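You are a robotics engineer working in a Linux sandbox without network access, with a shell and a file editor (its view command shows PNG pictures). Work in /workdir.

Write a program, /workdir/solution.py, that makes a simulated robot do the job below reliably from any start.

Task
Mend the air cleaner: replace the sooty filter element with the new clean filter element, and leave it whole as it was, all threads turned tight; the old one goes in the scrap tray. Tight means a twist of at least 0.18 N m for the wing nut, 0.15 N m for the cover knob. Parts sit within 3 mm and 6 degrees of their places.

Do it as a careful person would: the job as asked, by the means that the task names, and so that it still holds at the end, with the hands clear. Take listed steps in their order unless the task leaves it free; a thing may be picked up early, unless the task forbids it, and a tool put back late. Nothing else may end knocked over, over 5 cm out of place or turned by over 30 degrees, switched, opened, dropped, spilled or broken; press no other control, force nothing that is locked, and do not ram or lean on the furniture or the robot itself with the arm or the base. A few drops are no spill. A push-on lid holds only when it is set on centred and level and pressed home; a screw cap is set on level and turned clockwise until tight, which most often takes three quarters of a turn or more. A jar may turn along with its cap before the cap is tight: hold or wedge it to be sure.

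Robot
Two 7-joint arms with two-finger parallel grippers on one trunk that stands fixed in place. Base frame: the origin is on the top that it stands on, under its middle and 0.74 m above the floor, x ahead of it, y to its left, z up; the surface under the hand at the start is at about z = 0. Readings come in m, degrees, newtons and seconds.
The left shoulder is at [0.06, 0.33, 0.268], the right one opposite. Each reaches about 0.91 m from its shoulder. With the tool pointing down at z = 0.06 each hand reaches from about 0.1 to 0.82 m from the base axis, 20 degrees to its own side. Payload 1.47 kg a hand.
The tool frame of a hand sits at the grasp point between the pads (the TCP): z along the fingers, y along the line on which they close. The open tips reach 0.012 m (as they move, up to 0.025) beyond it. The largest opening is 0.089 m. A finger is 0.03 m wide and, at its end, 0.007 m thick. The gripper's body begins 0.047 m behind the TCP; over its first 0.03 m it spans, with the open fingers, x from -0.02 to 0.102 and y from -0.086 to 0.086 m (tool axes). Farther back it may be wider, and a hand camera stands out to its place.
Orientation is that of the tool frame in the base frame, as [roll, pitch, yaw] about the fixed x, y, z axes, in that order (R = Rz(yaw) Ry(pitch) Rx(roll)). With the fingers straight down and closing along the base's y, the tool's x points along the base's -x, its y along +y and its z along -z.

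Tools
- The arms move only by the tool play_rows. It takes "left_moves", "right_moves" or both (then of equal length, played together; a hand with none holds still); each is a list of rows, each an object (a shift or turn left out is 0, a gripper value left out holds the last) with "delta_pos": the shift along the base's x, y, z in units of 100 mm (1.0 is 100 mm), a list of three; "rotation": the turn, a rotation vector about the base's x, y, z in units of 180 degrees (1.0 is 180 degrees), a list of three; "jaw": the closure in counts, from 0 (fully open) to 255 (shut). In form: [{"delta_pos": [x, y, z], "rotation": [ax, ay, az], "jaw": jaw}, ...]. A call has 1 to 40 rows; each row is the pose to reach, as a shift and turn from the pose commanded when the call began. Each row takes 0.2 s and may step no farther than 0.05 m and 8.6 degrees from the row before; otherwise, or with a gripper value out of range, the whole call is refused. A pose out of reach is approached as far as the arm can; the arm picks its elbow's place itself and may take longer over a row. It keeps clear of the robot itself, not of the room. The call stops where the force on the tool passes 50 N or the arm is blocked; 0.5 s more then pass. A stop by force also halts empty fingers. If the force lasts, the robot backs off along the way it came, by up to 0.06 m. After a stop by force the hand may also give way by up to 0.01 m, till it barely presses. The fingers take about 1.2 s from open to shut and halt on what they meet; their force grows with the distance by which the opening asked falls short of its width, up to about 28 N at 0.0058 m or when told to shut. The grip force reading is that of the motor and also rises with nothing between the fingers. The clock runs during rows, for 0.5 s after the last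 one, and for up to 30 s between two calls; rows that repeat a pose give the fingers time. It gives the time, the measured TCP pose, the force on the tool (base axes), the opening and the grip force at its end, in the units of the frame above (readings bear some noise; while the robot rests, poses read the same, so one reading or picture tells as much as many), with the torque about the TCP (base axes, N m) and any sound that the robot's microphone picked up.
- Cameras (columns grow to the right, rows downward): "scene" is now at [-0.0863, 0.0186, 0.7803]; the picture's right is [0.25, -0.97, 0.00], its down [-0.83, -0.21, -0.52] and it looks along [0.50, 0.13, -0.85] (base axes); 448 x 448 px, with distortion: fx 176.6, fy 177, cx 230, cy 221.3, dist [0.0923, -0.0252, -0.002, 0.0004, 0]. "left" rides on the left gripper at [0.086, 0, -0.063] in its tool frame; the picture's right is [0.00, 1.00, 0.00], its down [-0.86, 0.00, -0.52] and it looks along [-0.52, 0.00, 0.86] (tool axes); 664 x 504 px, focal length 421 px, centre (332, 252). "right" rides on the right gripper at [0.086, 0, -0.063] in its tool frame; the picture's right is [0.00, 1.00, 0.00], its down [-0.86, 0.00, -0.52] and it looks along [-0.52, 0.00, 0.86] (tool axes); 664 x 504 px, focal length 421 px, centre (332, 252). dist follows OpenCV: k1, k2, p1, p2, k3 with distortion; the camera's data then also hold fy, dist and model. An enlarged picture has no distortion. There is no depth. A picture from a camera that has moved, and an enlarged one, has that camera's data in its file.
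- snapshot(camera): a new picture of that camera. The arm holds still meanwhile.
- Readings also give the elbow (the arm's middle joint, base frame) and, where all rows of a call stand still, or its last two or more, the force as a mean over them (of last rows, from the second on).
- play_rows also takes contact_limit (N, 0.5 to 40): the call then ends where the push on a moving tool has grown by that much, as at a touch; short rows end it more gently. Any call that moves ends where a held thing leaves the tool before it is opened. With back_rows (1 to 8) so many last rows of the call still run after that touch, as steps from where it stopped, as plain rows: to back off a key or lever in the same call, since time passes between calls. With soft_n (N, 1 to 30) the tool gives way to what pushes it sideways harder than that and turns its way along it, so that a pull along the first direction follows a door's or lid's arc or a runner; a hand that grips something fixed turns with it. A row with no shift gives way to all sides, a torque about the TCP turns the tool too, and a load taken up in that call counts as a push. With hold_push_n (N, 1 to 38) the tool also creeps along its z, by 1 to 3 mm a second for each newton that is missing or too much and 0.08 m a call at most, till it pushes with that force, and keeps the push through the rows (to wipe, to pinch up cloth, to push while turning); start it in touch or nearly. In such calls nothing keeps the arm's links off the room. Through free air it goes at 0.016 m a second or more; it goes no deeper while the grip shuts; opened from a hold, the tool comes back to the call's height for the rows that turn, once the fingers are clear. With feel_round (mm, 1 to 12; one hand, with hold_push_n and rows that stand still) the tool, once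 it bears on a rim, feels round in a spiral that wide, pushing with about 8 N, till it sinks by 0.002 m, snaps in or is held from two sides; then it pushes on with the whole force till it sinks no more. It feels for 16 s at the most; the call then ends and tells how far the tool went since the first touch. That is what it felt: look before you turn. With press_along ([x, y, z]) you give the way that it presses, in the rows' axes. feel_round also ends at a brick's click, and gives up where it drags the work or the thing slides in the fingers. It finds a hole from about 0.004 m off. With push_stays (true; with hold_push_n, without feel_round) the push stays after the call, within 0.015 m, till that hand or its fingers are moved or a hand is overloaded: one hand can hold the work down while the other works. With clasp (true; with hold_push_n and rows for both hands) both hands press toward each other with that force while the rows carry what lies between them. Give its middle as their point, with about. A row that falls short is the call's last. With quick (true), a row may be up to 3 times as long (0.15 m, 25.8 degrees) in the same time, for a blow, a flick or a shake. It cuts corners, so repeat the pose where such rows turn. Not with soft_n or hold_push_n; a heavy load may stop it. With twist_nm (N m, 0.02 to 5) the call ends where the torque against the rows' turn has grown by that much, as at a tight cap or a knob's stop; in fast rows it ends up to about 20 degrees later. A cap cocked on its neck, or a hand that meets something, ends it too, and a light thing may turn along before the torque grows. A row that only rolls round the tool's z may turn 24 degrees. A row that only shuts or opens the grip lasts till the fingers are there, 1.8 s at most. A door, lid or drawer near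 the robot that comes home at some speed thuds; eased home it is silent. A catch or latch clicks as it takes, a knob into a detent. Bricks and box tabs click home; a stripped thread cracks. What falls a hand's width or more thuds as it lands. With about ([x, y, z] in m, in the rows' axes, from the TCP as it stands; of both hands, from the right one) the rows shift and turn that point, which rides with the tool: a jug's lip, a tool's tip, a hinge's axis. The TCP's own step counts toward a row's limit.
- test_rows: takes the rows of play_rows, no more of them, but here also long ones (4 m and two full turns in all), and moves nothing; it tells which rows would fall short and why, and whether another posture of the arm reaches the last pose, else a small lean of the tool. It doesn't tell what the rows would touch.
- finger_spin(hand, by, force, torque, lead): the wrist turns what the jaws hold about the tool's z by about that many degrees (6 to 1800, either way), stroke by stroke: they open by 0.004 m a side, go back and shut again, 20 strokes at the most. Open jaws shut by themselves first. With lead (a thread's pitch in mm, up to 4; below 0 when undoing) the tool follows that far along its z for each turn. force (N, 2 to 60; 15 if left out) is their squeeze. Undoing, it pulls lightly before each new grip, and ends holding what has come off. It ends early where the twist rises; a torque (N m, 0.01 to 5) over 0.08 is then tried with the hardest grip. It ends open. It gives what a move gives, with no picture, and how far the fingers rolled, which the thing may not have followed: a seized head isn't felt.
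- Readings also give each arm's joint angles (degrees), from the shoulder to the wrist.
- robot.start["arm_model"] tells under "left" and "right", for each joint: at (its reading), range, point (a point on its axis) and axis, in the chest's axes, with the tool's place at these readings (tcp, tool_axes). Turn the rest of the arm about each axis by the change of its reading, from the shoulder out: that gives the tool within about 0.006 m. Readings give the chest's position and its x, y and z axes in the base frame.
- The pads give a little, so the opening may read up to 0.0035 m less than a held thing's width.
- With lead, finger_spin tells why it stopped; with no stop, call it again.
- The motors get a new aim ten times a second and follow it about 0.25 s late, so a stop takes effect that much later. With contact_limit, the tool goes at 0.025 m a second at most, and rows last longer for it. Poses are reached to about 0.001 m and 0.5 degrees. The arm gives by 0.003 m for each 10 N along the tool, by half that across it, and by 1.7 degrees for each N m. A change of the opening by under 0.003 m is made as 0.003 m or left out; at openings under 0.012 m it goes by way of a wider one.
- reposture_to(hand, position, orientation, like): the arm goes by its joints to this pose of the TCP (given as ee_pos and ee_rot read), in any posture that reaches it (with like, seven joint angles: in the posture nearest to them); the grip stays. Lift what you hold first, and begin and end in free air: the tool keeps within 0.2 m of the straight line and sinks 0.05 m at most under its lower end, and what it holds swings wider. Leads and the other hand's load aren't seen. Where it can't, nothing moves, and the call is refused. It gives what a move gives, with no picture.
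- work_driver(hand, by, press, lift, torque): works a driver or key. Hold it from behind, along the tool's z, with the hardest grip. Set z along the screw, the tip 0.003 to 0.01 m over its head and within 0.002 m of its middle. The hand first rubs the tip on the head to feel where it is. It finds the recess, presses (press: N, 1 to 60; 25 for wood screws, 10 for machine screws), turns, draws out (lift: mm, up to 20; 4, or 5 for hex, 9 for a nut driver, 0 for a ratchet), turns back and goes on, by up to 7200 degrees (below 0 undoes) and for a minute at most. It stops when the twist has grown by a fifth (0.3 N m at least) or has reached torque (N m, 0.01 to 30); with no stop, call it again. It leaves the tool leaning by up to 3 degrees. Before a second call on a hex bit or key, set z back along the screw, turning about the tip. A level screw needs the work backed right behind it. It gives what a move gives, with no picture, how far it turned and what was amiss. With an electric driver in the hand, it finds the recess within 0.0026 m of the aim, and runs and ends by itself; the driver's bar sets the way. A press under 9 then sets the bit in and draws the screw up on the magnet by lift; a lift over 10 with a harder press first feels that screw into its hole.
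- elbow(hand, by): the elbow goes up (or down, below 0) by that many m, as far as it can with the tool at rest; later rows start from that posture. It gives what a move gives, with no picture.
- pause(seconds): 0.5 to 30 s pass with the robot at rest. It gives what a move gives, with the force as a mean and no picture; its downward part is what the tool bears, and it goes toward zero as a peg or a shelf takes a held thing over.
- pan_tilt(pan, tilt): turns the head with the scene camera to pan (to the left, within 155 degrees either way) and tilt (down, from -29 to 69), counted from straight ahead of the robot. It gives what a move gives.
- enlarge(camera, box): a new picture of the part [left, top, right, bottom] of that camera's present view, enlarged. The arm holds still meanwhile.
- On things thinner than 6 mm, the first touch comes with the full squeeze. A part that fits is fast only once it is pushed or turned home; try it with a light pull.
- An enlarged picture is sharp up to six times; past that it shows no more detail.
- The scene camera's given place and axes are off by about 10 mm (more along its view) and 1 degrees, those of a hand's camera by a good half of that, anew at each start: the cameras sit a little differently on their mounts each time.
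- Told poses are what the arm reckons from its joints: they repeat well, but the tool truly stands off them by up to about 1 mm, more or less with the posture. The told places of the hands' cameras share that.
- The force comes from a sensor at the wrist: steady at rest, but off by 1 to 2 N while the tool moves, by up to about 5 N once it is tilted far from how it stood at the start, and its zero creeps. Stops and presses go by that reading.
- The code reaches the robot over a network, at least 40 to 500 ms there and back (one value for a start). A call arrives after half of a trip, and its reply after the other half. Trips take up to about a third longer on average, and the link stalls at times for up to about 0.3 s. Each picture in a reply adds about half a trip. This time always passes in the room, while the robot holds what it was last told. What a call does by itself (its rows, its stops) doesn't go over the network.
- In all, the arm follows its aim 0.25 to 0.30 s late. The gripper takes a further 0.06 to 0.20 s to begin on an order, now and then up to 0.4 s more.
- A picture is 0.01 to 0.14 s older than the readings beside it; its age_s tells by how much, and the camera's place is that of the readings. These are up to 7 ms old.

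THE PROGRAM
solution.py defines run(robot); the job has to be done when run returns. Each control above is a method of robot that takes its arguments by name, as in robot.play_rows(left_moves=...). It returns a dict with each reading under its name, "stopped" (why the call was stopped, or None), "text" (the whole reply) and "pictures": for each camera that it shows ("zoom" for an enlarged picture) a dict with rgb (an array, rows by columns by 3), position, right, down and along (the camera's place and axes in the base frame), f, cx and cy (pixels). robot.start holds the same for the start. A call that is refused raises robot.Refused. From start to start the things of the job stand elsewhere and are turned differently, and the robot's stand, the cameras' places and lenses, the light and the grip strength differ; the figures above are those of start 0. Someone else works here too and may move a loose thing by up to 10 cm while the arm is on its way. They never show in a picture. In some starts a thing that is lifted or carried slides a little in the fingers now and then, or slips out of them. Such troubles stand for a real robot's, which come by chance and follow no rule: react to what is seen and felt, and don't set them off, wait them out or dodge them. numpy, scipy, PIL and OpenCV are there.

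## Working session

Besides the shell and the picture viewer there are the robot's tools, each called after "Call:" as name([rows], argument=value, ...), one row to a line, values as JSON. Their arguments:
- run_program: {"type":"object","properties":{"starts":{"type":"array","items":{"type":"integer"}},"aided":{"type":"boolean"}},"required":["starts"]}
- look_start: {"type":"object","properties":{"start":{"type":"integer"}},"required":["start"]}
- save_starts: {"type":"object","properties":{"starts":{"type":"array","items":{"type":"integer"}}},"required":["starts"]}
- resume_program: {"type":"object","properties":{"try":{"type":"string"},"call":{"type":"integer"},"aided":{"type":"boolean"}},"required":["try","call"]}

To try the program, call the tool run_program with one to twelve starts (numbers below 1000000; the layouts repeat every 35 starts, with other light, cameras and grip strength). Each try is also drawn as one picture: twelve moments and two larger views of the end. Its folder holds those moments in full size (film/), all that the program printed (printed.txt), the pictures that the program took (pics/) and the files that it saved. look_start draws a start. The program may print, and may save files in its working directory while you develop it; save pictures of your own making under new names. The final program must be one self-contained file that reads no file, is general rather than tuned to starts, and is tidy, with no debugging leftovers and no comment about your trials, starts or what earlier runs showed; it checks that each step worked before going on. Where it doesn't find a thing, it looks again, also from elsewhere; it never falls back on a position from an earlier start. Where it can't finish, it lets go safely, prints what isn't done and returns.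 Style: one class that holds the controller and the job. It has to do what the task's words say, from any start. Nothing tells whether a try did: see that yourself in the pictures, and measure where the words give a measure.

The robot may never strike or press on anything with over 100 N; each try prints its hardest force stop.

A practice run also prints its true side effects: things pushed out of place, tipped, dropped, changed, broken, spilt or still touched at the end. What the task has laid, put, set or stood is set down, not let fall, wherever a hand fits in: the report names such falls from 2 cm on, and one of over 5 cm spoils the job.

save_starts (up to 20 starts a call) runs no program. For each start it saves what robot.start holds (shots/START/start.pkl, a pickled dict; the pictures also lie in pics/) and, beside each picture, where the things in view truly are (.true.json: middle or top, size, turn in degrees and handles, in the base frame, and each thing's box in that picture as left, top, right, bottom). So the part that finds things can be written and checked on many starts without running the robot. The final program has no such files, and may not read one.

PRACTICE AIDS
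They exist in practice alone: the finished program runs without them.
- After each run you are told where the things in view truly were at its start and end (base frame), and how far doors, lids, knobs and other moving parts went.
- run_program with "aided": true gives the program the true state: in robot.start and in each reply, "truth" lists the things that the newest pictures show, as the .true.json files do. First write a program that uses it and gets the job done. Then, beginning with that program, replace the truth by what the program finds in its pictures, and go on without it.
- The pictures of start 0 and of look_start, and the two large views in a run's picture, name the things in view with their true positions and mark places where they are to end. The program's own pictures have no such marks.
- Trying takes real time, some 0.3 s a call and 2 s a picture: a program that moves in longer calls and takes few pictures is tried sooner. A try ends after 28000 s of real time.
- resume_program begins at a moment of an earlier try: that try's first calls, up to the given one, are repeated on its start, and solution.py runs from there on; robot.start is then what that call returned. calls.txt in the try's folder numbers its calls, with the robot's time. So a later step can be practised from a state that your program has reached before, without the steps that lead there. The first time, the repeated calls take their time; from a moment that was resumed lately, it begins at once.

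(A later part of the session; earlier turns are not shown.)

```bash
cd /workdir; cat src/30_vision.py src/35_edges.py
```

```text
    # ------------------------------------------------------------------ pictures

    def look(self, hand):
        """Let the arm settle and take a picture with the hand's camera."""
        self.call("pause", seconds=0.5)
        self.aim[hand] = self.tool(hand)
        return self.view_of(hand, self.call("snapshot", camera=hand)["pictures"][hand])

    def view_of(self, hand, picture):
        """A hand's picture with what is needed to interpret it."""
        told, tool, width = np.eye(4), self.tool(hand), self.width(hand)
        told[:3] = np.transpose([picture[key] for key in ("right", "down", "along", "position")])
        lens = self.lenses.setdefault(hand, self.apply(np.linalg.inv(tool), told[:3, 3]))
        told[:3, 3] = self.apply(tool, lens)
        focal = picture["f"], picture.get("fy", picture["f"])
        view = {"hand": hand, "told": told, "tool": tool, "focal": np.array(focal, float),
                "middle": np.array([picture["cx"], picture["cy"]]) - 0.5,
                "dist": picture.get("dist"),
                "rgb": cv2.GaussianBlur(picture["rgb"].astype(np.float32), (0, 0), 0.8),
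                "balls": [], "fingers": [], "held": []}
        for arm in SIDE:
            centres, radii, link = self.balls_now(arm)
            shown = link < (7 if arm == hand else 8)
            view["balls"] += list(zip(centres[shown], radii[shown]))
        reach = self.tip_reach(width)
        for side in (1, -1):
            view["fingers"] += [
                (tool @ self.frame(0, side * (width / 2 + 0.005), reach - 0.03), (0.0155, 0.005, 0.03)),
                (tool @ self.frame(0, side * (width / 2 + 0.022), reach - 0.062), (0.012, 0.02, 0.03))]
        if self.loads[hand]:
            view["held"].append((self.loads[hand][0], tool @ self.loads[hand][1]))
        height, breadth = view["rgb"].shape[:2]
        pixels = np.stack(np.meshgrid(np.arange(1.5, breadth, 4), np.arange(1.5, height, 4)), -1)
        flat = (pixels - view["middle"]) / view["focal"]
        if view["dist"] is not None:
            flat = cv2.undistortPoints(flat.reshape(-1, 1, 2), np.eye(3),
                                       np.array(view["dist"], float)).reshape(flat.shape)
        rays = np.concatenate([flat, np.ones_like(flat[..., :1])], axis=-1)
        view["rays"] = rays / np.linalg.norm(rays, axis=-1, keepdims=True)
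        view["colours"] = self.colour_maps(view)
        return view

    def eye(self, view):
        return view["told"] @ self.mounts.get(view["hand"], np.eye(4))

    def project(self, view, points, eye=None):
        eye = self.eye(view) if eye is None else eye
        local = (points - eye[:3, 3]) @ eye[:3, :3]
        flat = np.clip(local[..., :2] / np.maximum(local[..., 2:], 1e-3), -2.5, 2.5)
        if view["dist"] is not None:
            k1, k2, p1, p2, k3 = view["dist"]
            x, y = flat[..., 0], flat[..., 1]
            square = x * x + y * y
            bent = np.minimum(square, (view["rays"][0, 0, 2] ** -2 - 1) * 1.1)
            gain = 1 + bent * (k1 + bent * (k2 + bent * k3))
            flat = np.stack([x * gain + 2 * p1 * x * y + p2 * (square + 2 * x * x),
                             y * gain + 2 * p2 * x * y + p1 * (square + 2 * y * y)], axis=-1)
        return (flat * view["focal"] + view["middle"]).astype(np.float32)

    def free_range(self, view, ignore=()):
        """How far each ray of a view runs before the robot or a known thing stops it."""
        eye = self.eye(view)
        slack = 0.001 if view["hand"] in self.mounts else 0.008
        rays = view["rays"] @ eye[:3, :3].T
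        depth = np.full(rays.shape[:2], 9.0)
        for centre, radius in view["balls"]:
            along = rays @ (centre - eye[:3, 3])
            miss = np.sum((centre - eye[:3, 3]) ** 2) - along ** 2
            hit = (miss < (radius + slack) ** 2) & (along > 0)
            depth[hit] = np.minimum(depth[hit], along[hit] - radius)
        boxes = [(pose, np.add(half, rounding))
                 for pose, half, rounding in self.room(ignore, view["held"])]
        for pose, half in boxes + view["fingers"]:
            origin = (eye[:3, 3] - pose[:3, 3]) @ pose[:3, :3]
            slopes = 1 / (rays @ pose[:3, :3] + 1e-12)
            span = np.add(half, slack) * np.abs(slopes)
            enter, leave = (-origin * slopes - span).max(-1), (-origin * slopes + span).min(-1)
            hit = (enter < leave) & (leave > 0)
            depth[hit] = np.minimum(depth[hit], enter[hit])
        return depth.astype(np.float32)

    def in_sight(self, view, depth, points, pixels):
        column, row = np.moveaxis(pixels // 4, -1, 0).astype(int)
        inside = (row >= 1) & (row < len(depth) - 1) & (column >= 1) & (column < len(depth[0]) - 1)
        distance = np.linalg.norm(points - self.eye(view)[:3, 3], axis=-1)
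        return inside & (depth[row * inside, column * inside] > distance - 0.004)

    @staticmethod
    def ramp(values, zero, one):
        return np.clip((values - zero) / (one - zero), 0, 1)

    def colour_maps(self, view):
        """How much each pixel looks like each material, judged against the table's wood."""
        logs = np.log(view["rgb"] + 10)
        eye = self.eye(view)
        rays = view["rays"] @ eye[:3, :3].T
        ground = eye[:3, 3] + rays * eye[2, 3] / np.maximum(-rays[..., 2:], 1e-3)
        sample = logs[1::4, 1::4][:rays.shape[0], :rays.shape[1]]
        warm, cool = sample[..., 0] - sample[..., 1], sample[..., 2] - sample[..., 1]
        wooden = (np.abs(warm - 0.18) < 0.16) & (np.abs(cool + 0.42) < 0.16)
        wooden &= (sample[..., 1] > 4.2) & (np.abs(ground[..., 1]) < 0.6)
        wooden &= np.abs(ground[..., 0] - 0.2) < 0.35
        if wooden.sum() > 300:
            self.wood[view["hand"]] = np.median(sample[wooden], axis=0)
        logs -= self.wood.get(view["hand"], np.log([200, 165, 112])).astype(np.float32)
        light, warm, cool = logs.mean(axis=2), logs[..., 0] - logs[..., 1], logs[..., 2] - logs[..., 1]
        ramp, bluish = self.ramp, cool - 0.2 * np.maximum(light, -0.6)
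        red, green = ramp(warm, 0.3, 0.45), ramp(-warm - 0.5 * cool, 0.08, 0.16) * ramp(warm, -0.15, -0.22)
        wood = ramp(np.abs(bluish), 0.15, 0.09) * ramp(np.abs(warm), 0.14, 0.08) * ramp(light, -0.8, -0.6)
        yellow = ramp(bluish, -0.25, -0.45) * (1 - red) * (1 - green)
        dark = np.maximum(ramp(light, -0.55, -0.8) * (1 - red) * (1 - green), yellow)
        pale = ramp(bluish - warm, 0.22, 0.34) * ramp(light, -1.0, -0.7) * (1 - green)
        printed = cv2.morphologyEx(pale, cv2.MORPH_CLOSE, np.ones((41, 41), np.uint8))
        return {"wood": wood, "around": wood, "red": red, "green": green, "base": green,
                "steel": (1 - wood) * (1 - red) * (1 - green), "dark": dark, "yellow": yellow, "pale": pale, "paper": printed * (1 - wood)}

    # ------------------------------------------------------------------ finding things by colour

    @staticmethod
    def oval(half_length, half_breadth, squareness, count):
        """Evenly spaced points on a rounded rectangle."""
        angles = np.linspace(0, 2 * np.pi, 721)
        points = np.stack([np.cos(angles), np.sin(angles)], axis=1)
        points /= np.sum(np.abs(points) ** squareness, axis=1, keepdims=True) ** (1 / squareness)
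        points *= half_length, half_breadth
        run = np.append(0, np.cumsum(np.linalg.norm(np.diff(points, axis=0), axis=1)))
        marks = (np.arange(count) + 0.5) * run[-1] / count
        return np.stack([np.interp(marks, run, column) for column in points.T], axis=1)

    def layer(self, views, depths, colour, xs, ys, z, hopeful=False):
        """A level slice through the scene: how far the views agree on a colour at each point."""
        points = np.stack([*np.meshgrid(xs, ys), np.full((len(ys), len(xs)), z)], axis=-1)
        total, count, best = (np.zeros(points.shape[:2], np.float32) for _ in range(3))
        for view, depth in zip(views, depths):
            pixels = self.project(view, points)
            seen = self.in_sight(view, depth, points, pixels)
            value = cv2.remap(view["colours"][colour], pixels, None, cv2.INTER_LINEAR) * seen
            total, count, best = total + value, count + seen, np.maximum(best, value)
        if hopeful:
            return np.where(count > 0, best, np.float32(0.45))
        return (total + 0.1) / (count + 0.25)

    def search(self, name, views, area=WORK_AREA, facing=None, odds=None):
        """The pose in an area at which a standing thing matches the colours best, and its score.
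        It may have to face a place, and a map of the table may weight the score."""
        cell = float(np.clip(PARTS[name]["size"][0] / 22, 0.003, 0.008))
        pad = int((PARTS[name]["size"][0] * 0.62 + 0.04) / cell)
        xs, ys = (np.arange(area[k] - pad * cell, area[k + 2] + pad * cell, cell) for k in (0, 1))
        depths = [self.free_range(view, (name,)) for view in views]
        rings = []
        for colour, height, length, breadth, squareness, *shift in PARTS[name]["colours"]:
            hopeful = colour in ("around", "base")
            rings.append((colour == "around", self.oval(length, breadth, squareness, 24) + (0, sum(shift)),
                          self.layer(views, depths, colour, xs, ys, height, hopeful)))
        rows, columns = len(ys) - 2 * pad, len(xs) - 2 * pad
        places = np.stack(np.meshgrid(xs[pad:-pad], ys[pad:-pad]), axis=-1)
        squares = ((places - WORK_AREA[:2]) / CELL).astype(np.float32)
        weights = 1 if odds is None else cv2.remap(odds, squares, None, cv2.INTER_LINEAR)
        best = (0.0, np.eye(4))
        for yaw in np.arange(0, PARTS[name]["period"], 4 if facing is not None else 6):
            turn, sums, counts = self.frame(yaw=yaw)[:2, :2], np.zeros((2, rows, columns), np.float32), [0, 0]
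            for outside, ring, layer in rings:
                for column, row in np.round(ring @ turn.T / cell).astype(int) + pad:
                    sums[int(outside)] += layer[row:row + rows, column:column + columns]
                counts[int(outside)] += len(ring)
            scores = weights * (sums[0] / counts[0]) ** 2 * (0.4 + 0.6 * sums[1] / counts[1])
            if facing is not None:
                away = places - facing[:2, 3]
                distance = np.linalg.norm(away, axis=-1)
                scores *= (away @ turn[:, 1] > 0.6 * distance + 0.02) & (distance < 0.42)
            row, column = np.unravel_index(scores.argmax(), scores.shape)
            if scores[row, column] > best[0]:
                best = float(scores[row, column]), self.frame(*places[row, column], 0, yaw)
        return best[1], best[0]

    # ------------------------------------------------------------------ measuring by edges

    def shape(self, name):
        """A part's edges as pairs of close points, its solids as stacks of slices, and points all
        over its surface."""
        if name not in self.shapes:
            edges, solids, cloud = [], [], []
            for solid in PARTS[name]["solids"]:
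                pose, rings = self.frame(*solid.get("at", ())), np.array(solid["rings"])
                hole = solid.get("hole")
                outlines = [*rings, (rings[-1, 0], *hole)] if hole else rings
                for z, length, breadth, squareness in () if "ragged" in solid else outlines:
                    count = int(np.clip(12 * round((length + breadth) * 120), 24, 96))
                    ring = self.oval(length, breadth, squareness, 8 * count)
                    ring *= 1 + solid.get("lobes", 0) * np.cos(6 * np.arctan2(ring[:, 1:], ring[:, :1]))
                    ring = self.apply(pose, np.insert(ring, 2, z, axis=1))
                    edges.append(ring.reshape(count, 8, 3)[:, 3:5])
                levels = np.linspace(rings[0, 0], rings[-1, 0], 1 + int(np.ceil(np.ptp(rings[:, 0]) / 0.004)))
                slices = [np.interp(levels, rings[:, 0], column) for column in rings.T]
                solids.append((pose, *slices, hole))
                ends = [np.linspace(ring, (ring[0], *(hole or (0.002, 0.002, 2))), 4)[1:]
                        for ring in rings[[0, -1]]]
                cloud += [self.apply(pose, np.insert(self.oval(*oval, 40), 2, z, axis=1))
                          for z, *oval in (*zip(*slices), *np.concatenate(ends))]
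            self.shapes[name] = np.concatenate(edges), solids, np.concatenate(cloud)
        return self.shapes[name]

    def hidden(self, points, origin, scene):
        """Which points the parts of a scene hide from an eye at the origin."""
        hidden = np.zeros(len(points), bool)
        for name, pose in scene:
            for own, levels, length, breadth, squareness, hole in self.shape(name)[1]:
                back = np.linalg.inv(pose @ own)
                local = self.apply(back, points)
                ray = self.apply(back, origin) - local
                share = (levels - local[:, 2:]) / (ray[:, 2:] + 1e-12)
                lengths = np.linalg.norm(ray, axis=1, keepdims=True)
                if len(levels) > 1 and np.any(np.abs(ray[:, 2:]) < 0.4 * lengths):
                    share = np.geomspace(0.0006, 2 * length.max(), 28) / lengths
                    z = local[:, 2:] + share * ray[:, 2:]
                    length, breadth, squareness = (np.interp(z, levels, size, 1e-3, 1e-3)
                                                   for size in (length, breadth, squareness))
                x, y = (np.abs(local[:, k, None] + share * ray[:, k, None]) for k in (0, 1))
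                inside = (share > 0.002) & (share < 1) & (x < length) & (y < breadth)
                inside &= ((x / (length - 2e-4)) ** squareness
                           + (y / (breadth - 2e-4)) ** squareness < 1)
                if hole:
                    inside &= (x / (hole[0] + 2e-4)) ** hole[2] + (y / (hole[1] + 2e-4)) ** hole[2] > 1
                hidden |= inside.any(axis=1)
        return hidden

    def shown_edges(self, view, depth, group, pose, around, most=1000):
        """The edges of a group of parts that a view shows, in the group's frame, and their normals
        in the picture."""
        edges = np.concatenate([self.apply(own, self.shape(name)[0]) for name, own in group])
        edges = edges[::1 + len(edges) // (2 * most)]
        points = self.apply(pose, edges)
        pixels = self.project(view, points)
        shown = self.in_sight(view, depth, points[:, 0], pixels[:, 0])
        scene = [(name, pose @ own) for name, own in group] + list(around)
        shown[shown] = ~self.hidden(points[shown, 0], self.eye(view)[:3, 3], scene)
        along = pixels[shown, 1] - pixels[shown, 0]
        along /= np.linalg.norm(along, axis=1, keepdims=True) + 1e-9
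        return edges[shown].mean(axis=1), along[:, ::-1] * [1, -1]

    @staticmethod
    def slopes(view):
        """How the colour changes along x and along y, as a share of the brightness."""
        if "slopes" not in view:
            scale = 1 / (8 * (view["rgb"].mean(axis=2, keepdims=True) + 40))
            view["slopes"] = [cv2.Sobel(view["rgb"], -1, dx, 1 - dx) for dx in (1, 0)], 8 * scale[..., 0]
        return view["slopes"]

    def grain(self, view, blur):
        """The direction of the edges near each pixel, as a vector at the double angle."""
        if ("grain", blur) not in view:
            (across, down), scale = self.slopes(view)
            xx, yy, xy = (cv2.GaussianBlur((a * b).sum(axis=2) * scale ** 2, (0, 0), blur)
                          for a, b in ((across, across), (down, down), (across, down)))
            view["grain", blur] = np.stack([xx - yy, 2 * xy], -1) / (xx + yy + 0.06)[..., None]
        return view["grain", blur]

    def agreement(self, view, pixels, normals, blur):
        """How well the picture's edges run along the expected ones, summed over the last axis."""
        double = np.stack([normals[:, 0] ** 2 - normals[:, 1] ** 2, 2 * normals.prod(axis=1)], 1)
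        found = cv2.remap(self.grain(view, blur), pixels, None, cv2.INTER_LINEAR)
        return found.reshape(len(pixels), -1) @ double.ravel()

    def edge_offsets(self, view, pixels, normals, reach):
        """How far along each normal the nearest clear edge lies; NaN where there is none."""
        steps = np.arange(-reach - 0.5, reach + 1, 0.5)
        line = (pixels[:, None] + steps[:, None] * normals[:, None]).astype(np.float32)
        (across, down), scale = self.slopes(view)
        across, down, scale = (cv2.remap(image, line, None, cv2.INTER_CUBIC)
                               for image in (across, down, scale))
        cos, sin = normals[:, 0, None, None], normals[:, 1, None, None]
        slope = np.linalg.norm(across * cos + down * sin, axis=2)
        skew = np.linalg.norm(down * cos - across * sin, axis=2)
        before, middle, after = slope[:, :-2], slope[:, 1:-1], slope[:, 2:]
        strength = (slope * scale * (slope > 1.6 * skew))[:, 1:-1] * (middle >= before) * (middle > after)
        merit = np.sqrt(strength) * (strength > 0.15) * np.exp(-(steps[1:-1] / reach) ** 2)
        rows, best = np.arange(len(pixels)), merit.argmax(axis=1)
        before, middle, after = before[rows, best], middle[rows, best], after[rows, best]
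        offsets = steps[1:-1][best] + 0.25 * (after - before) / (2 * middle - before - after + 1e-9)
        return np.where(merit[rows, best] > 0, offsets, np.nan)

    def align(self, views, depths, group, pose, around, reach):
        """The best match on a grid of shifts along x, y and z and turns about z and y."""
        pixel = min(np.linalg.norm(self.eye(view)[:3, 3] - pose[:3, 3]) / view["focal"][0]
                    for view in views)
        turn = np.degrees(2 * pixel / PARTS[group[0][0]]["size"][0])
        reach, best = np.array(reach[:5], float), (-1.0, pose)
        for blur in (2.5, 1.2):
            steps = 1.3 * blur * np.array([pixel, pixel, 1.7 * pixel, 1.3 * turn, 2 * turn])
            counts = np.minimum(np.ceil(reach / steps), 16).astype(int)
            marks = [np.linspace(-far, far, 2 * count + 1) for far, count in zip(reach, counts)]
            shifts = np.array(list(itertools.product(*marks[:3]))) @ pose[:3, :3].T
            pose, best = best[1], (-1.0, best[1])
            for yaw, pitch in itertools.product(*marks[3:]):
                turned = pose @ self.frame(yaw=yaw, pitch=pitch)
                total, count = np.zeros(len(shifts)), 10
                for view, depth in zip(views, depths):
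                    points, normals = self.shown_edges(view, depth, group, turned, around, 120)
                    if len(points):
                        pixels = self.project(view, self.apply(turned, points) + shifts[:, None])
                        total += self.agreement(view, pixels, normals, blur)
                        count += len(points)
                if total.max() / count > best[0]:
                    best = total.max() / count, self.frame(*shifts[total.argmax()]) @ turned
            reach = reach / np.maximum(counts, 1)
        return best[1]

    def refine(self, views, depths, group, pose, around, spread, start):
        """Least squares on the edges: the pose, and the share of its edges that were found."""
        basis = np.diag(spread)[spread > 0]
        numbers = self.numbers_of(np.linalg.inv(pose) @ start)[spread > 0] / spread[spread > 0]
        for reach in (4, 3, 2, 2):
            poses = [pose @ self.frame(*(numbers + step) @ basis)
                     for step in (0, *0.02 * np.eye(len(basis)))]
            rows, offsets = [np.zeros((0, len(basis)))], [np.zeros(0)]
            for view, depth in zip(views, depths):
                points, normals = self.shown_edges(view, depth, group, poses[0], around)
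                if len(points):
                    pixels = self.project(view, np.array([self.apply(p, points) for p in poses]))
                    offsets.append(self.edge_offsets(view, pixels[0], normals, reach))
                    rows.append(np.sum((pixels[1:] - pixels[0]) * normals, axis=2).T / 0.02)
            rows, offsets = np.concatenate(rows), np.concatenate(offsets)
            found = np.isfinite(offsets)
            rows, offsets, step = rows[found], offsets[found], np.zeros(len(basis))
            for _ in range(4):
                errors = offsets - rows @ step
                weighted = rows.T * np.maximum(0, 1 - (errors / reach) ** 2) ** 2 / 4
                step = np.linalg.solve(weighted @ rows + np.eye(len(basis)),
                                       weighted @ offsets - numbers)
            numbers += step
        return pose @ self.frame(*numbers @ basis), np.sum(np.abs(errors) < 1) / (len(found) + 10)

    def measure(self, views, group, pose, reach, around=(), ignore=()):
        """Fit a rigid group of parts to the edges in some views. reach tells how far the given
        pose may be off along x, y and z and about z, y and x. Returns the pose and its merit."""
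        ignore = [*ignore, *(name for name, _ in (*group, *around))]
        depths = [self.free_range(view, ignore) for view in views]
        start = self.align(views, depths, group, pose, around, reach)
        return self.refine(views, depths, group, pose, around, np.array(reach) / 2, start)
```

```bash
cd /workdir; cat src/40_survey.py src/50_fallen.py
```

```text
    # ------------------------------------------------------------------ survey

    def mirrored(self, hand, stations):
        return np.array([self.plumb(x, SIDE[hand] * y, z, SIDE[hand] * yaw) for x, y, z, yaw in stations])

    def resting(self, hand):
        return hand in self.rests and np.abs(self.posture(hand) - self.rests[hand]).max() < 0.02

    def rest(self, hand):
        """Park an arm at its own side."""
        if not self.resting(hand) and self.swing_to(hand, self.mirrored(hand, RESTS), RESTING):
            self.rests[hand] = self.posture(hand)

    def glance_back(self, hand):
        """Turn the wrist alone till the camera looks at the table between the arms."""
        station, posture = self.station(hand), self.posture(hand)
        yaw = np.degrees(np.arctan2(station[1] / 2, station[0] - 0.1))
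        posture[6] = self.wrap(posture[6] - np.radians(yaw - station[3]), 2 * np.pi)
        self.reposture(hand, self.plumb(*station[:3], yaw), posture)
        return self.look(hand)

    def outlooks(self, stations):
        """Look at the table from these stations with each hand in turn."""
        views = []
        for hand in SIDE:
            self.rest(self.other(hand))
            for station in self.mirrored(hand, stations):
                if self.swing_to(hand, [station]):
                    views.append(self.look(hand))
        return views

    def take_stock(self, views, names):
        """Search the views anew for these things; tell whether all of them were found."""
        self.things.clear()
        for name in names:
            facing = self.things.get("cleaner") if name == "leaflet" else None
            pose, score = self.search(name, views, facing=facing)
            if score > PARTS[name]["score"]:
                self.things[name] = pose
        return len(self.things) == len(names)

    def survey(self):
        """Find what stands on the table. The arms swing only once the tall things are known."""
        views = [self.view_of(hand, self.robot.start["pictures"][hand]) for hand in SIDE]
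        views += [self.glance_back(hand) for hand in SIDE]
        self.take_stock(views, ("cleaner", "leaflet"))
        for hand in sorted(SIDE, key=lambda hand: -SIDE[hand] * self.station(hand)[1]):
            self.rest(hand)
            views.append(self.look(hand))
        for stations in OUTLOOKS:
            views += self.outlooks(stations)
            if self.take_stock(views, ("cleaner", "leaflet", "tray", "new element")):
                break
        for name in ("cleaner", "tray", "new element"):
            if name not in self.things:
                raise RuntimeError(f"the {name} was not found")
        self.bare = self.bare_table(views)
        self.outline_table()

    def look_from_above(self, hand, pose, height, earlier, aside=0.0):
        """A clear view of a place, if the hand can get one, from another side than the earlier ones."""
        options, prices, room = [], [], self.room()
        for yaw, back, rise in itertools.product(range(0, 360, 30), (0.03, 0.12), (0, 0.08)):
            x, y, _ = pose[:3, 3] + self.apply(self.frame(yaw=yaw), (back, aside, 0))
            apart = [abs(self.wrap(yaw - self.yaw_of(view["tool"]))) for view in earlier]
            options.append([self.plumb(x, y, height + rise, yaw)])
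            sight = np.linspace(self.apply(self.tool_frame(options[-1][0]), self.lenses[hand]), pose[:3, 3], 20)
            screened = np.min([self.box_distance(sight[:17], box) for box in room], axis=0) < 0.012
            prices.append(30 * (back + rise) + 0.15 * (120 - min([120, *apart])) + 3 * screened.sum())
        return [] if self.approach(hand, options, prices=prices) is None else [self.look(hand)]

    # ------------------------------------------------------------------ calibration

    def mounted(self):
        """The parts on the cleaner with their poses."""
        return [(name, self.things["cleaner"] @ pose) for name, pose in self.stack.items()]

    def calibrate(self, hand):
        """Learn how a camera truly sits on its hand, from views of the cleaner from three sides."""
        self.set_jaws(hand, OPEN)
        views = []
        for height, aside in ((0.32, 0.07), (0.32, -0.07), (0.24, 0.0)):
            views += self.look_from_above(hand, self.things["cleaner"], height, views, aside)
        group = [("cleaner", np.eye(4))]
        group += [(name, pose) for name, pose in self.stack.items() if name == "cover"]
        for reach in ((0.025, 0.025, 0.014, 16, 1.5, 1.5), (0.003, 0.003, 0.003, 1, 0.6, 0.6)):
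            sightings = []
            for view in views:
                pose, merit = self.measure([view], group, self.things["cleaner"], reach,
                                           self.mounted())
                if merit > 0.4:
                    points, normals = self.shown_edges(view, self.free_range(view, ("cleaner",)),
                                                       group, pose, self.mounted())
                    sightings.append((view, points, normals,
                                      self.project(view, self.apply(pose, points))))
            if len(sightings) < 2:
                raise RuntimeError(f"the {hand} camera gets no clear views of the cleaner")
            self.fit_mount(hand, sightings)

    def fit_mount(self, hand, sightings):
        """The camera's mount and the cleaner's pose that explain all sightings best."""
        cleaner = self.things["cleaner"]
        spread = np.array([0.008, 0.008, 0.008, 0.7, 0.7, 0.7, 0.03, 0.03, 20])

        def unpack(numbers):
            x, y, yaw = numbers[6:] * spread[6:]
            return self.frame(*numbers[:6] * spread[:6]), cleaner @ self.frame(x, y, 0, yaw)

        def errors(numbers):
            mount, pose = unpack(numbers)
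            misses = [(self.project(view, self.apply(pose, points), view["told"] @ mount) - pixels)
                      * normals for view, points, normals, pixels in sightings]
            return np.append(np.concatenate(misses).sum(axis=1) / 2, numbers)

        numbers = least_squares(errors, np.ones(9) / 2, diff_step=0.02).x
        self.mounts[hand], self.things["cleaner"] = unpack(numbers)

    def take_turn(self, hand):
        """Give one arm the room, and have its camera calibrated."""
        self.rest(self.other(hand))
        if self.resting(hand):
            self.swing_to(hand, self.mirrored(hand, STANDBY))
        if hand not in self.mounts:
            self.calibrate(hand)

    # ------------------------------------------------------------------ room on the table

    @staticmethod
    def grid():
        return [np.arange(WORK_AREA[k], WORK_AREA[k + 2], CELL) for k in (0, 1)]

    def cells(self):
        return np.stack([*np.meshgrid(*self.grid()), np.zeros_like(self.bare)], axis=-1)

    def bare_table(self, views):
        """How surely the views show bare wood in each cell; 0.4 where they show nothing."""
        return self.layer(views, [self.free_range(view) for view in views], "wood", *self.grid(), 0)

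    def outline_table(self):
        """Take the table's top to be the hull of the bare wood that joins the cleaner."""
        bare = cv2.erode((self.bare > 0.6).astype(np.uint8), np.ones((3, 3), np.uint8))
        labels = cv2.connectedComponents(bare)[1]
        own = np.isin(labels, labels[self.distances(self.things["cleaner"]) < 0.17]) * bare
        if not own.any():
            raise RuntimeError("no bare table was found round the cleaner")
        top = cv2.fillConvexPoly(own, cv2.convexHull(cv2.findNonZero(own)), 1)
        self.brink = self.ramp(CELL * cv2.distanceTransform(top, cv2.DIST_L2, 5), 0.15, 0) ** 2

    @staticmethod
    def at(table_map, points):
        """What a map of the table holds under some points."""
        squares = np.round((np.asarray(points)[..., :2] - WORK_AREA[:2]) / CELL).astype(int)
        columns, rows = np.moveaxis(np.clip(squares, 0, np.subtract(table_map.shape[::-1], 1)), -1, 0)
        return table_map[rows, columns]

    def note_table(self, view):
        self.bare = np.clip(self.bare + 1.2 * (self.bare_table([view]) - 0.4), 0, 1)

    def distances(self, pose):
        return np.linalg.norm(self.cells()[..., :2] - pose[:2, 3], axis=-1)

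    def shun(self, pose):
        """Set nothing down at this place any more."""
        self.bare[self.distances(pose) < 0.04] = 0

    def leeway(self, name):
        """For each cell, how much room would be left round a part that is set down there."""
        cells = self.cells()
        bare = cv2.medianBlur(self.bare.astype(np.float32), 3) > 0.6
        room = CELL * (cv2.distanceTransform(bare.astype(np.uint8), cv2.DIST_L2, 5) - 0.5)
        for other, pose in self.things.items():
            length, breadth, _ = PARTS[other]["size"]
            spare = 0.035 if other == "new element" else 0.01
            room = np.minimum(room, self.box_distance(cells, (pose, (length / 2, breadth / 2, 1), spare)))
        return room - PARTS[name]["size"][0] / 2

    def spots(self, hands, name):
        """Free places for a part within easy reach of these hands, with their prices, best first."""
        cells, leeway = self.cells(), self.leeway(name)
        prices = 12 * self.distances(self.things["cleaner"]) + 5 * self.brink
        prices += 150 * np.maximum(0, 0.045 - leeway)
        prices[leeway < 0.012] = np.inf
        for hand in hands:
            reach = np.linalg.norm(cells[..., :2] - self.arms[hand]["points"][1, :2], axis=-1)
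            prices += 60 * np.maximum(0, np.abs(reach - 0.42) - 0.15)
            prices[np.abs(reach - 0.42) > 0.23] = np.inf
        spots = []
        while len(spots) < 24 and np.isfinite(prices.min()):
            best = np.unravel_index(prices.argmin(), prices.shape)
            spots.append((cells[best], prices[best]))
            prices[np.linalg.norm(cells - cells[best], axis=-1) < 0.055] = np.inf
        return spots

    # ------------------------------------------------------------------ lost and fallen parts

    def fallen(self, pose):
        return self.tilt_of(pose) > TOPPLED

    def lowest(self, name, pose):
        return self.apply(pose, self.shape(name)[2])[:, 2].min()

    def find_slipped(self, hand):
        name, held = self.loads[hand]
        self.aim[hand] = self.tool(hand)
        self.things[name] = self.upright(self.aim[hand] @ held)
        self.let_go(hand, self.spans[hand] + 0.016, self.station(hand)[2] + 0.04)
        self.find(hand, name)

    def find(self, hand, name):
        """Look for a thing that isn't where it was: first round about, then all over the table.
        It is likelier to lie near its last place, and where the table was bare."""
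        last = self.things.pop(name)
        x, y = last[:2, 3]
        views, area = [], (x - 0.3, y - 0.3, x + 0.3, y + 0.3)
        odds = 0.7 + 0.3 * self.ramp(self.leeway(name) + PARTS[name]["size"][0] / 2, 0, 0.015)
        odds *= 1 - 0.25 * self.ramp(self.distances(last), 0.1, 0.5)
        over_cleaner = name != "tray" and np.linalg.norm(self.things["cleaner"][:2, 3] - (x, y)) < 0.12
        for stage in range(2 + len(OUTLOOKS) * (not self.holder())):
            if stage < 2:
                views += self.look_from_above(hand, last, 0.26 + 0.12 * stage, views)
            else:
                views += self.outlooks(OUTLOOKS[stage - 2])
                area = WORK_AREA
            for enough in (0.9, 0.4) if stage else (0.9,):
                pose, score = self.search(name, views, area, odds=odds)
                if score > enough * PARTS[name]["score"]:
                    if name == "tray":
                        self.things[name] = pose
                    if name == "tray" or self.inspect(hand, name, pose):
                        return
                    odds *= self.distances(pose) > 0.04
            if over_cleaner and not stage and self.inspect(hand, name, self.seat_of(name, 0)):
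                return
        raise RuntimeError(f"the {name} is not to be found")

    def inspect(self, hand, name, place):
        """Look closely at a place from two sides and note how a part lies there; tell whether it
        is there at all."""
        height = max(0.09 + 0.7 * PARTS[name]["size"][0], 0.25 * (place[2, 3] > ALOFT))
        for looker in (hand, self.other(hand)):
            self.take_turn(looker)
            if views := self.look_from_above(looker, place, height, []):
                break
        else:
            return False
        views += self.look_from_above(looker, place, height, views)
        pose, merit = self.make_out(name, views, place)
        if merit < SURE:
            return False
        seated = np.linalg.inv(self.things["cleaner"]) @ pose
        if not self.fallen(pose) and np.linalg.norm(seated[:2, 3]) < 0.006:
            self.stack[name] = seated
        else:
            self.things[name] = pose if self.fallen(pose) else self.upright(pose, pose[2, 3])
        return True

    def guesses(self, name, views, place):
        """Poses in which a part may lie near a place, each with the frame in which it is to be
        fitted, the reach of that fit, and how likely it is."""
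        part = PARTS[name]
        turn, height = 120 if "twist" in part else 12, part["size"][2]
        for pose, likely in ((place, 1.4), (place @ self.frame(z=height, roll=180), 1.2)):
            yield pose, pose, (0.011, 0.011, 0.005, min(turn, part["period"] / 2), 0, 0), likely
        for roll in (0, 180, *part["lies"]):
            for pose in self.outline_fits(name, views, place, roll)[:2]:
                base = self.frame(*self.apply(pose, (0, 0, height / 2)), self.yaw_of(pose))
                yield pose, base, (0.005, 0.005, 0.003, turn, 0, 6), 1.2
        for pose in self.outline_fits(name, views, place):
            yield pose, pose, (0.003, 0.003, 0.003, min(turn, 30), 8, 8), 1.0

    def weigh(self, name, views, place, guess, base, reach, likely):
        """Fit a guess. Returns its weight, which is greatest if it explains many edges without
        sinking into the table, its merit and its pose."""
        (around, ignore), lie = self.surroundings(name, guess), np.linalg.inv(base) @ guess
        base, merit = self.measure(views, [(name, lie)], base, reach, around, ignore)
        pose = base @ lie
        near = np.linalg.norm(pose[:2, 3] - place[:2, 3]) < 0.04 + PARTS[name]["size"][0] / 2
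        if not near or not self.coloured_like(name, views, pose):
            return 0.0, 0.0, place
        edges = sum(len(self.shown_edges(view, self.free_range(view, ignore), [(name, lie)],
                                         base, around)[0]) for view in views)
        return likely * edges * merit ** 3 * self.ramp(self.lowest(name, pose), -0.009, -0.002), merit, pose

    def make_out(self, name, views, place):
        """The pose of a part that may lie anyhow near a place, and its merit."""
        fits = [self.weigh(name, views, place, *guess) for guess in self.guesses(name, views, place)]
        for _ in range(2):
            pose = max(fits, key=lambda fit: fit[0])[2]
            fits.append(self.weigh(name, views, place, pose, pose, (0.003, 0.003, 0.003, 5, 12, 12), 1.0))
        _, merit, pose = max(fits, key=lambda fit: fit[0])
        return self.frame(z=max(0, -self.lowest(name, pose))) @ pose, merit

    def patches(self, view, name):
        """How far each pixel is from the colours of a part, and the slope of that distance."""
        if name not in view:
            colours = {ring[0] for ring in PARTS[name]["colours"]} - {"around"}
            own = (sum(view["colours"][colour] for colour in colours) > 0.5).astype(np.uint8)
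            own = cv2.morphologyEx(own, cv2.MORPH_CLOSE, np.ones((9, 9), np.uint8))
            gaps = cv2.distanceTransform(1 - own, cv2.DIST_L2, 5)
            view[name] = np.dstack([gaps, *np.gradient(gaps)[::-1]])
        return view[name]

    def coloured_like(self, name, views, pose):
        """Whether the views show a part's colours at this pose. Only the new element is yellow."""
        cloud, (around, ignore) = self.apply(pose, self.shape(name)[2]), self.surroundings(name, pose)
        samples = []
        for view in views:
            pixels = self.project(view, cloud[None])
            seen = self.in_sight(view, self.free_range(view, ignore), cloud[None], pixels)
            seen &= ~self.hidden(cloud, self.eye(view)[:3, 3], around)
            maps = np.dstack([self.patches(view, name)[..., 0] < 3, view["colours"]["yellow"],
                              view["colours"][PARTS[name]["colours"][0][0]]]).astype(np.float32)
            samples.extend(cv2.remap(maps, pixels, None, cv2.INTER_LINEAR)[seen])
        if len(samples) < 0.35 * len(views) * len(cloud):
            return False
        own, yellow, main = np.mean(samples, axis=0)
        clean = yellow > 0.13 and PARTS[name] is ELEMENT
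        return own > 0.8 and main > 0.25 and clean == (name == "new element")

    def surroundings(self, name, pose):
        """For a thing on top of the cleaner, the exact shapes to use there, and whose boxes not to."""
        return (self.mounted(), ("cleaner",)) if self.lowest(name, pose) > ALOFT else ([], ())

    def outline_fits(self, name, views, place, roll=None):
        """A few unlike poses in which a part fits inside the patches of its colours. Each comes
        of a random pose near the place, pushed into the patches and out of the table. With a
        roll, the part rests on the table that way and can only slide."""
        cloud, size, count = self.shape(name)[2], PARTS[name]["size"][0], 240 if roll is None else 50
        middle = cloud.mean(axis=0)
        points = cloud[self.random.choice(len(cloud), 150)] - middle
        turns = Rotation.from_quat(self.random.normal(size=(count, 4)))
        centres = self.apply(place, middle + self.random.normal(size=(count, 3)) * (size / 6 + 0.005))
        free, depths = np.ones(6), [self.free_range(view) for view in views]
        if roll is not None:
            turns = Rotation.from_euler("ZX", self.random.uniform((0, roll), (360, roll), (count, 2)), True)
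            centres[:, 2] = place[2, 3] - (turns.as_matrix()[:, 2] @ (cloud - middle).T).min(axis=1)
            free = np.array([1, 1, 0, 0, 0, 1])
        for _ in range(30):
            arms = points @ turns.as_matrix().transpose(0, 2, 1)
            world = arms + centres[:, None]
            sunk = world[..., 2] < 0
            misses, ways, inside = [-world[..., 2] * sunk], [sunk[..., None] * [0, 0, -1]], 0
            for view, depth in zip(views, depths):
                eye, pixels = self.eye(view), self.project(view, world)
                seen = self.in_sight(view, depth, world, pixels)
                found = cv2.remap(self.patches(view, name), pixels, None, cv2.INTER_LINEAR) * seen[..., None]
                local = (world - eye[:3, 3]) @ eye[:3, :3]
                forward = -np.sum(found[..., 1:] * local[..., :2], axis=-1) / local[..., 2]
                misses.append(found[..., 0] * local[..., 2] / view["focal"][0])
                ways.append(np.dstack([found[..., 1:], forward]) @ eye[:3, :3].T)
                inside += seen.mean(axis=1) / len(views)
            misses = np.hstack(misses)
            rows = np.hstack([np.dstack([way, np.cross(arms, way) * 3 / size]) for way in ways]) * free
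            gram = rows.transpose(0, 2, 1) @ rows + 0.7 * np.eye(6)
            steps = -1.3 * np.linalg.solve(gram, rows.transpose(0, 2, 1) @ misses[..., None])[..., 0]
            centres += steps[:, :3]
            turns = Rotation.from_rotvec(steps[:, 3:] * 3 / size) * turns
        scores = 0.2 * inside - np.minimum(misses / (0.03 * size), 1).sum(axis=1) / len(points)
        axes, poses = turns.as_matrix(), []
        while len(poses) < 5 and np.isfinite(scores.max()):
            best = scores.argmax()
            poses.append(self.frame(*centres[best], *turns[best].as_euler("ZYX", degrees=True))
                         @ self.frame(*-middle))
            scores[axes[:, :, 2] @ axes[best, :, 2] > 0.9] = -np.inf
        return poses

    def drag(self, name):
        """Press lightly on a part that can't be gripped where it lies, and slide it into the open."""
        pose = self.things.pop(name)
        leeway, cloud = self.leeway(name), self.apply(pose, self.shape(name)[2])
        self.things[name], top = pose, cloud.mean(axis=0)
        apart = np.linalg.norm(cloud[:, :2] - top[:2], axis=1)
        top[2] = cloud[apart < apart.min() + 0.012, 2].max()
        pulls = [0.08 * self.frame(yaw=yaw)[:3, 0] for yaw in range(0, 360, 20)]
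        pull = max(pulls, key=lambda pull: self.at(leeway - 0.05 * self.brink,
                                                   [top + pull / 2, top + pull]).sum())
        tips = [self.station_at(self.tool_frame((*top, yaw, lean)) @ self.frame(z=-self.tip_reach(0)))
                for yaw, lean in itertools.product(range(0, 360, 30), (0, -20, 20, -40))]
        shifts = np.array([0, 0, 1, 1])[:, None] * np.append(pull, np.zeros(3))
        paths = np.array(tips)[:, None] + shifts + np.array([0.05, 0.01, 0.01, 0.05])[:, None] * UP
        hand = min(SIDE, key=lambda hand: self.effort(hand, paths, 0.0, (name,)))
        self.take_turn(hand)
        self.set_jaws(hand, 0.0)
        k = self.approach(hand, paths, ignore=(name,), prices=np.abs(paths[:, 0, 4]) / 12)
        if k is None:
            raise RuntimeError(f"the {name} lies where no hand can get at it")
        self.move_to_height(hand, max(tips[k][2] - 0.01, 0.028), step=0.003, contact_limit=3)
        here = self.station(hand)
        self.play(hand, self.line(here, here + shifts[-1], 0.008), hold_push_n=4, press_along=[0, 0, -1])
        self.move_to_height(hand, here[2] + 0.05)
        self.set_jaws(hand, PARTS[name]["opening"])
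        self.things[name] = self.frame(*pull) @ pose
        self.find(hand, name)

    def headroom(self, name, grip, span, downs, steepest=STEEPEST):
        """For each direction in a part's frame that might point down, how far the hand, shut or
        opened a little, stays over the part's lowest point."""
        balls = np.vstack([self.hand_balls(width) for width in (span, span + 0.016)])
        radii = balls[:, 3] + 0.015 * (balls[:, 2] < -0.05)
        room = ((downs @ self.shape(name)[2].T).max(axis=1)
                - (downs @ self.apply(grip, balls[:, :3]).T + radii).max(axis=1))
        return np.where(downs @ grip[:3, 2] > np.cos(np.radians(steepest)), room, -1)

    def rightest(self, name, grip, span):
        """The most upright pose in which a hand with this grip can rest a part on the table."""
        tilts, headings = np.radians(np.mgrid[0:181:6, 0:360:15]).reshape(2, -1)
        axes = np.stack([np.cos(headings), np.sin(headings), 0 * headings], axis=1)
        turns = Rotation.from_rotvec(axes * tilts[:, None]).as_matrix()
        room = self.headroom(name, grip, span, -turns[:, 2])
        pose = np.eye(4)
        pose[:3, :3] = turns[np.argmin(tilts - room + 1e3 * np.maximum(0, -0.003 - room))]
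        cloud = self.apply(pose, self.shape(name)[2])
        return self.frame(*-cloud[:, :2].mean(axis=0), -cloud[:, 2].min()) @ pose

    def pinches(self, name, pose):
        """The grips with which a fallen part can be taken, priced by how well they right it."""
        cloud, down, grips = self.shape(name)[2], -pose[2, :3], []
        steepest = STEEPEST / 2 if self.lowest(name, pose) > ALOFT else STEEPEST
        for (yaw, roll), lean in itertools.product(JAW_LINES, range(0, 360, 15)):
            facing = self.frame(*cloud.mean(axis=0), yaw, 0, roll) @ self.frame(pitch=lean)
            if facing[:3, 2] @ down < np.cos(np.radians(steepest)):
                continue
            for place, span, price in self.pinch_places(self.apply(np.linalg.inv(facing), cloud)):
                ways = [facing @ self.frame(*place, side) for side in (0, 180)]
                ways = [way for way in ways if self.headroom(name, way, span, down[None])[0] > 0.003]
                grips += [Grip(way, span, span + 0.016,
                               price + self.tilt_of(self.rightest(name, way, span)) / 5
                               + self.tilt_of(pose @ way @ FLIP) / 30) for way in ways]
                if ways:
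                    break
        grips.sort(key=lambda grip: grip.price)
        return grips[:48]

    @staticmethod
    def pinch_places(cloud):
        """Where jaws that close along y and point along z get a firm hold of a cloud of points:
        the grasp point, the span and a price, best first."""
        squares = np.round(cloud[:, ::2] / 0.002).astype(int) + 50
        faces = np.full((2, 100, 100), -1, np.float32)
        for face, side in zip(faces, (1, -1)):
            np.maximum.at(face, tuple(squares.T), side * cloud[:, 1])

        def most(values, across, behind, ahead):
            window = np.ones((2 * across + 1, behind + ahead + 1), np.uint8)
            return cv2.dilate(values, window, anchor=(behind, across))

        high, low = (most(face, 9, 30, 5) for face in faces)
        firm = most(most(faces[0], 1, 1, 1) + most(faces[1], 1, 1, 1), 4, 8, 0)
        x, z = (np.mgrid[0:100, 0:100] - 50) * 0.002
        prices = 1500 * np.maximum(0, high + low - firm - 0.001) + 100 * np.hypot(x, z)
        fits = (high + low < OPEN - 0.016) & (high + low > 0.002) & (z - PADS - 0.04 < cloud[:, 2].min())
        order = [k for k in np.argsort(prices, axis=None)[:400] if fits.flat[k] and prices.flat[k] < 12]
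        return [((x.flat[k], (high - low).flat[k] / 2, z.flat[k] - PADS), float((high + low).flat[k]),
                 prices.flat[k]) for k in order]
```

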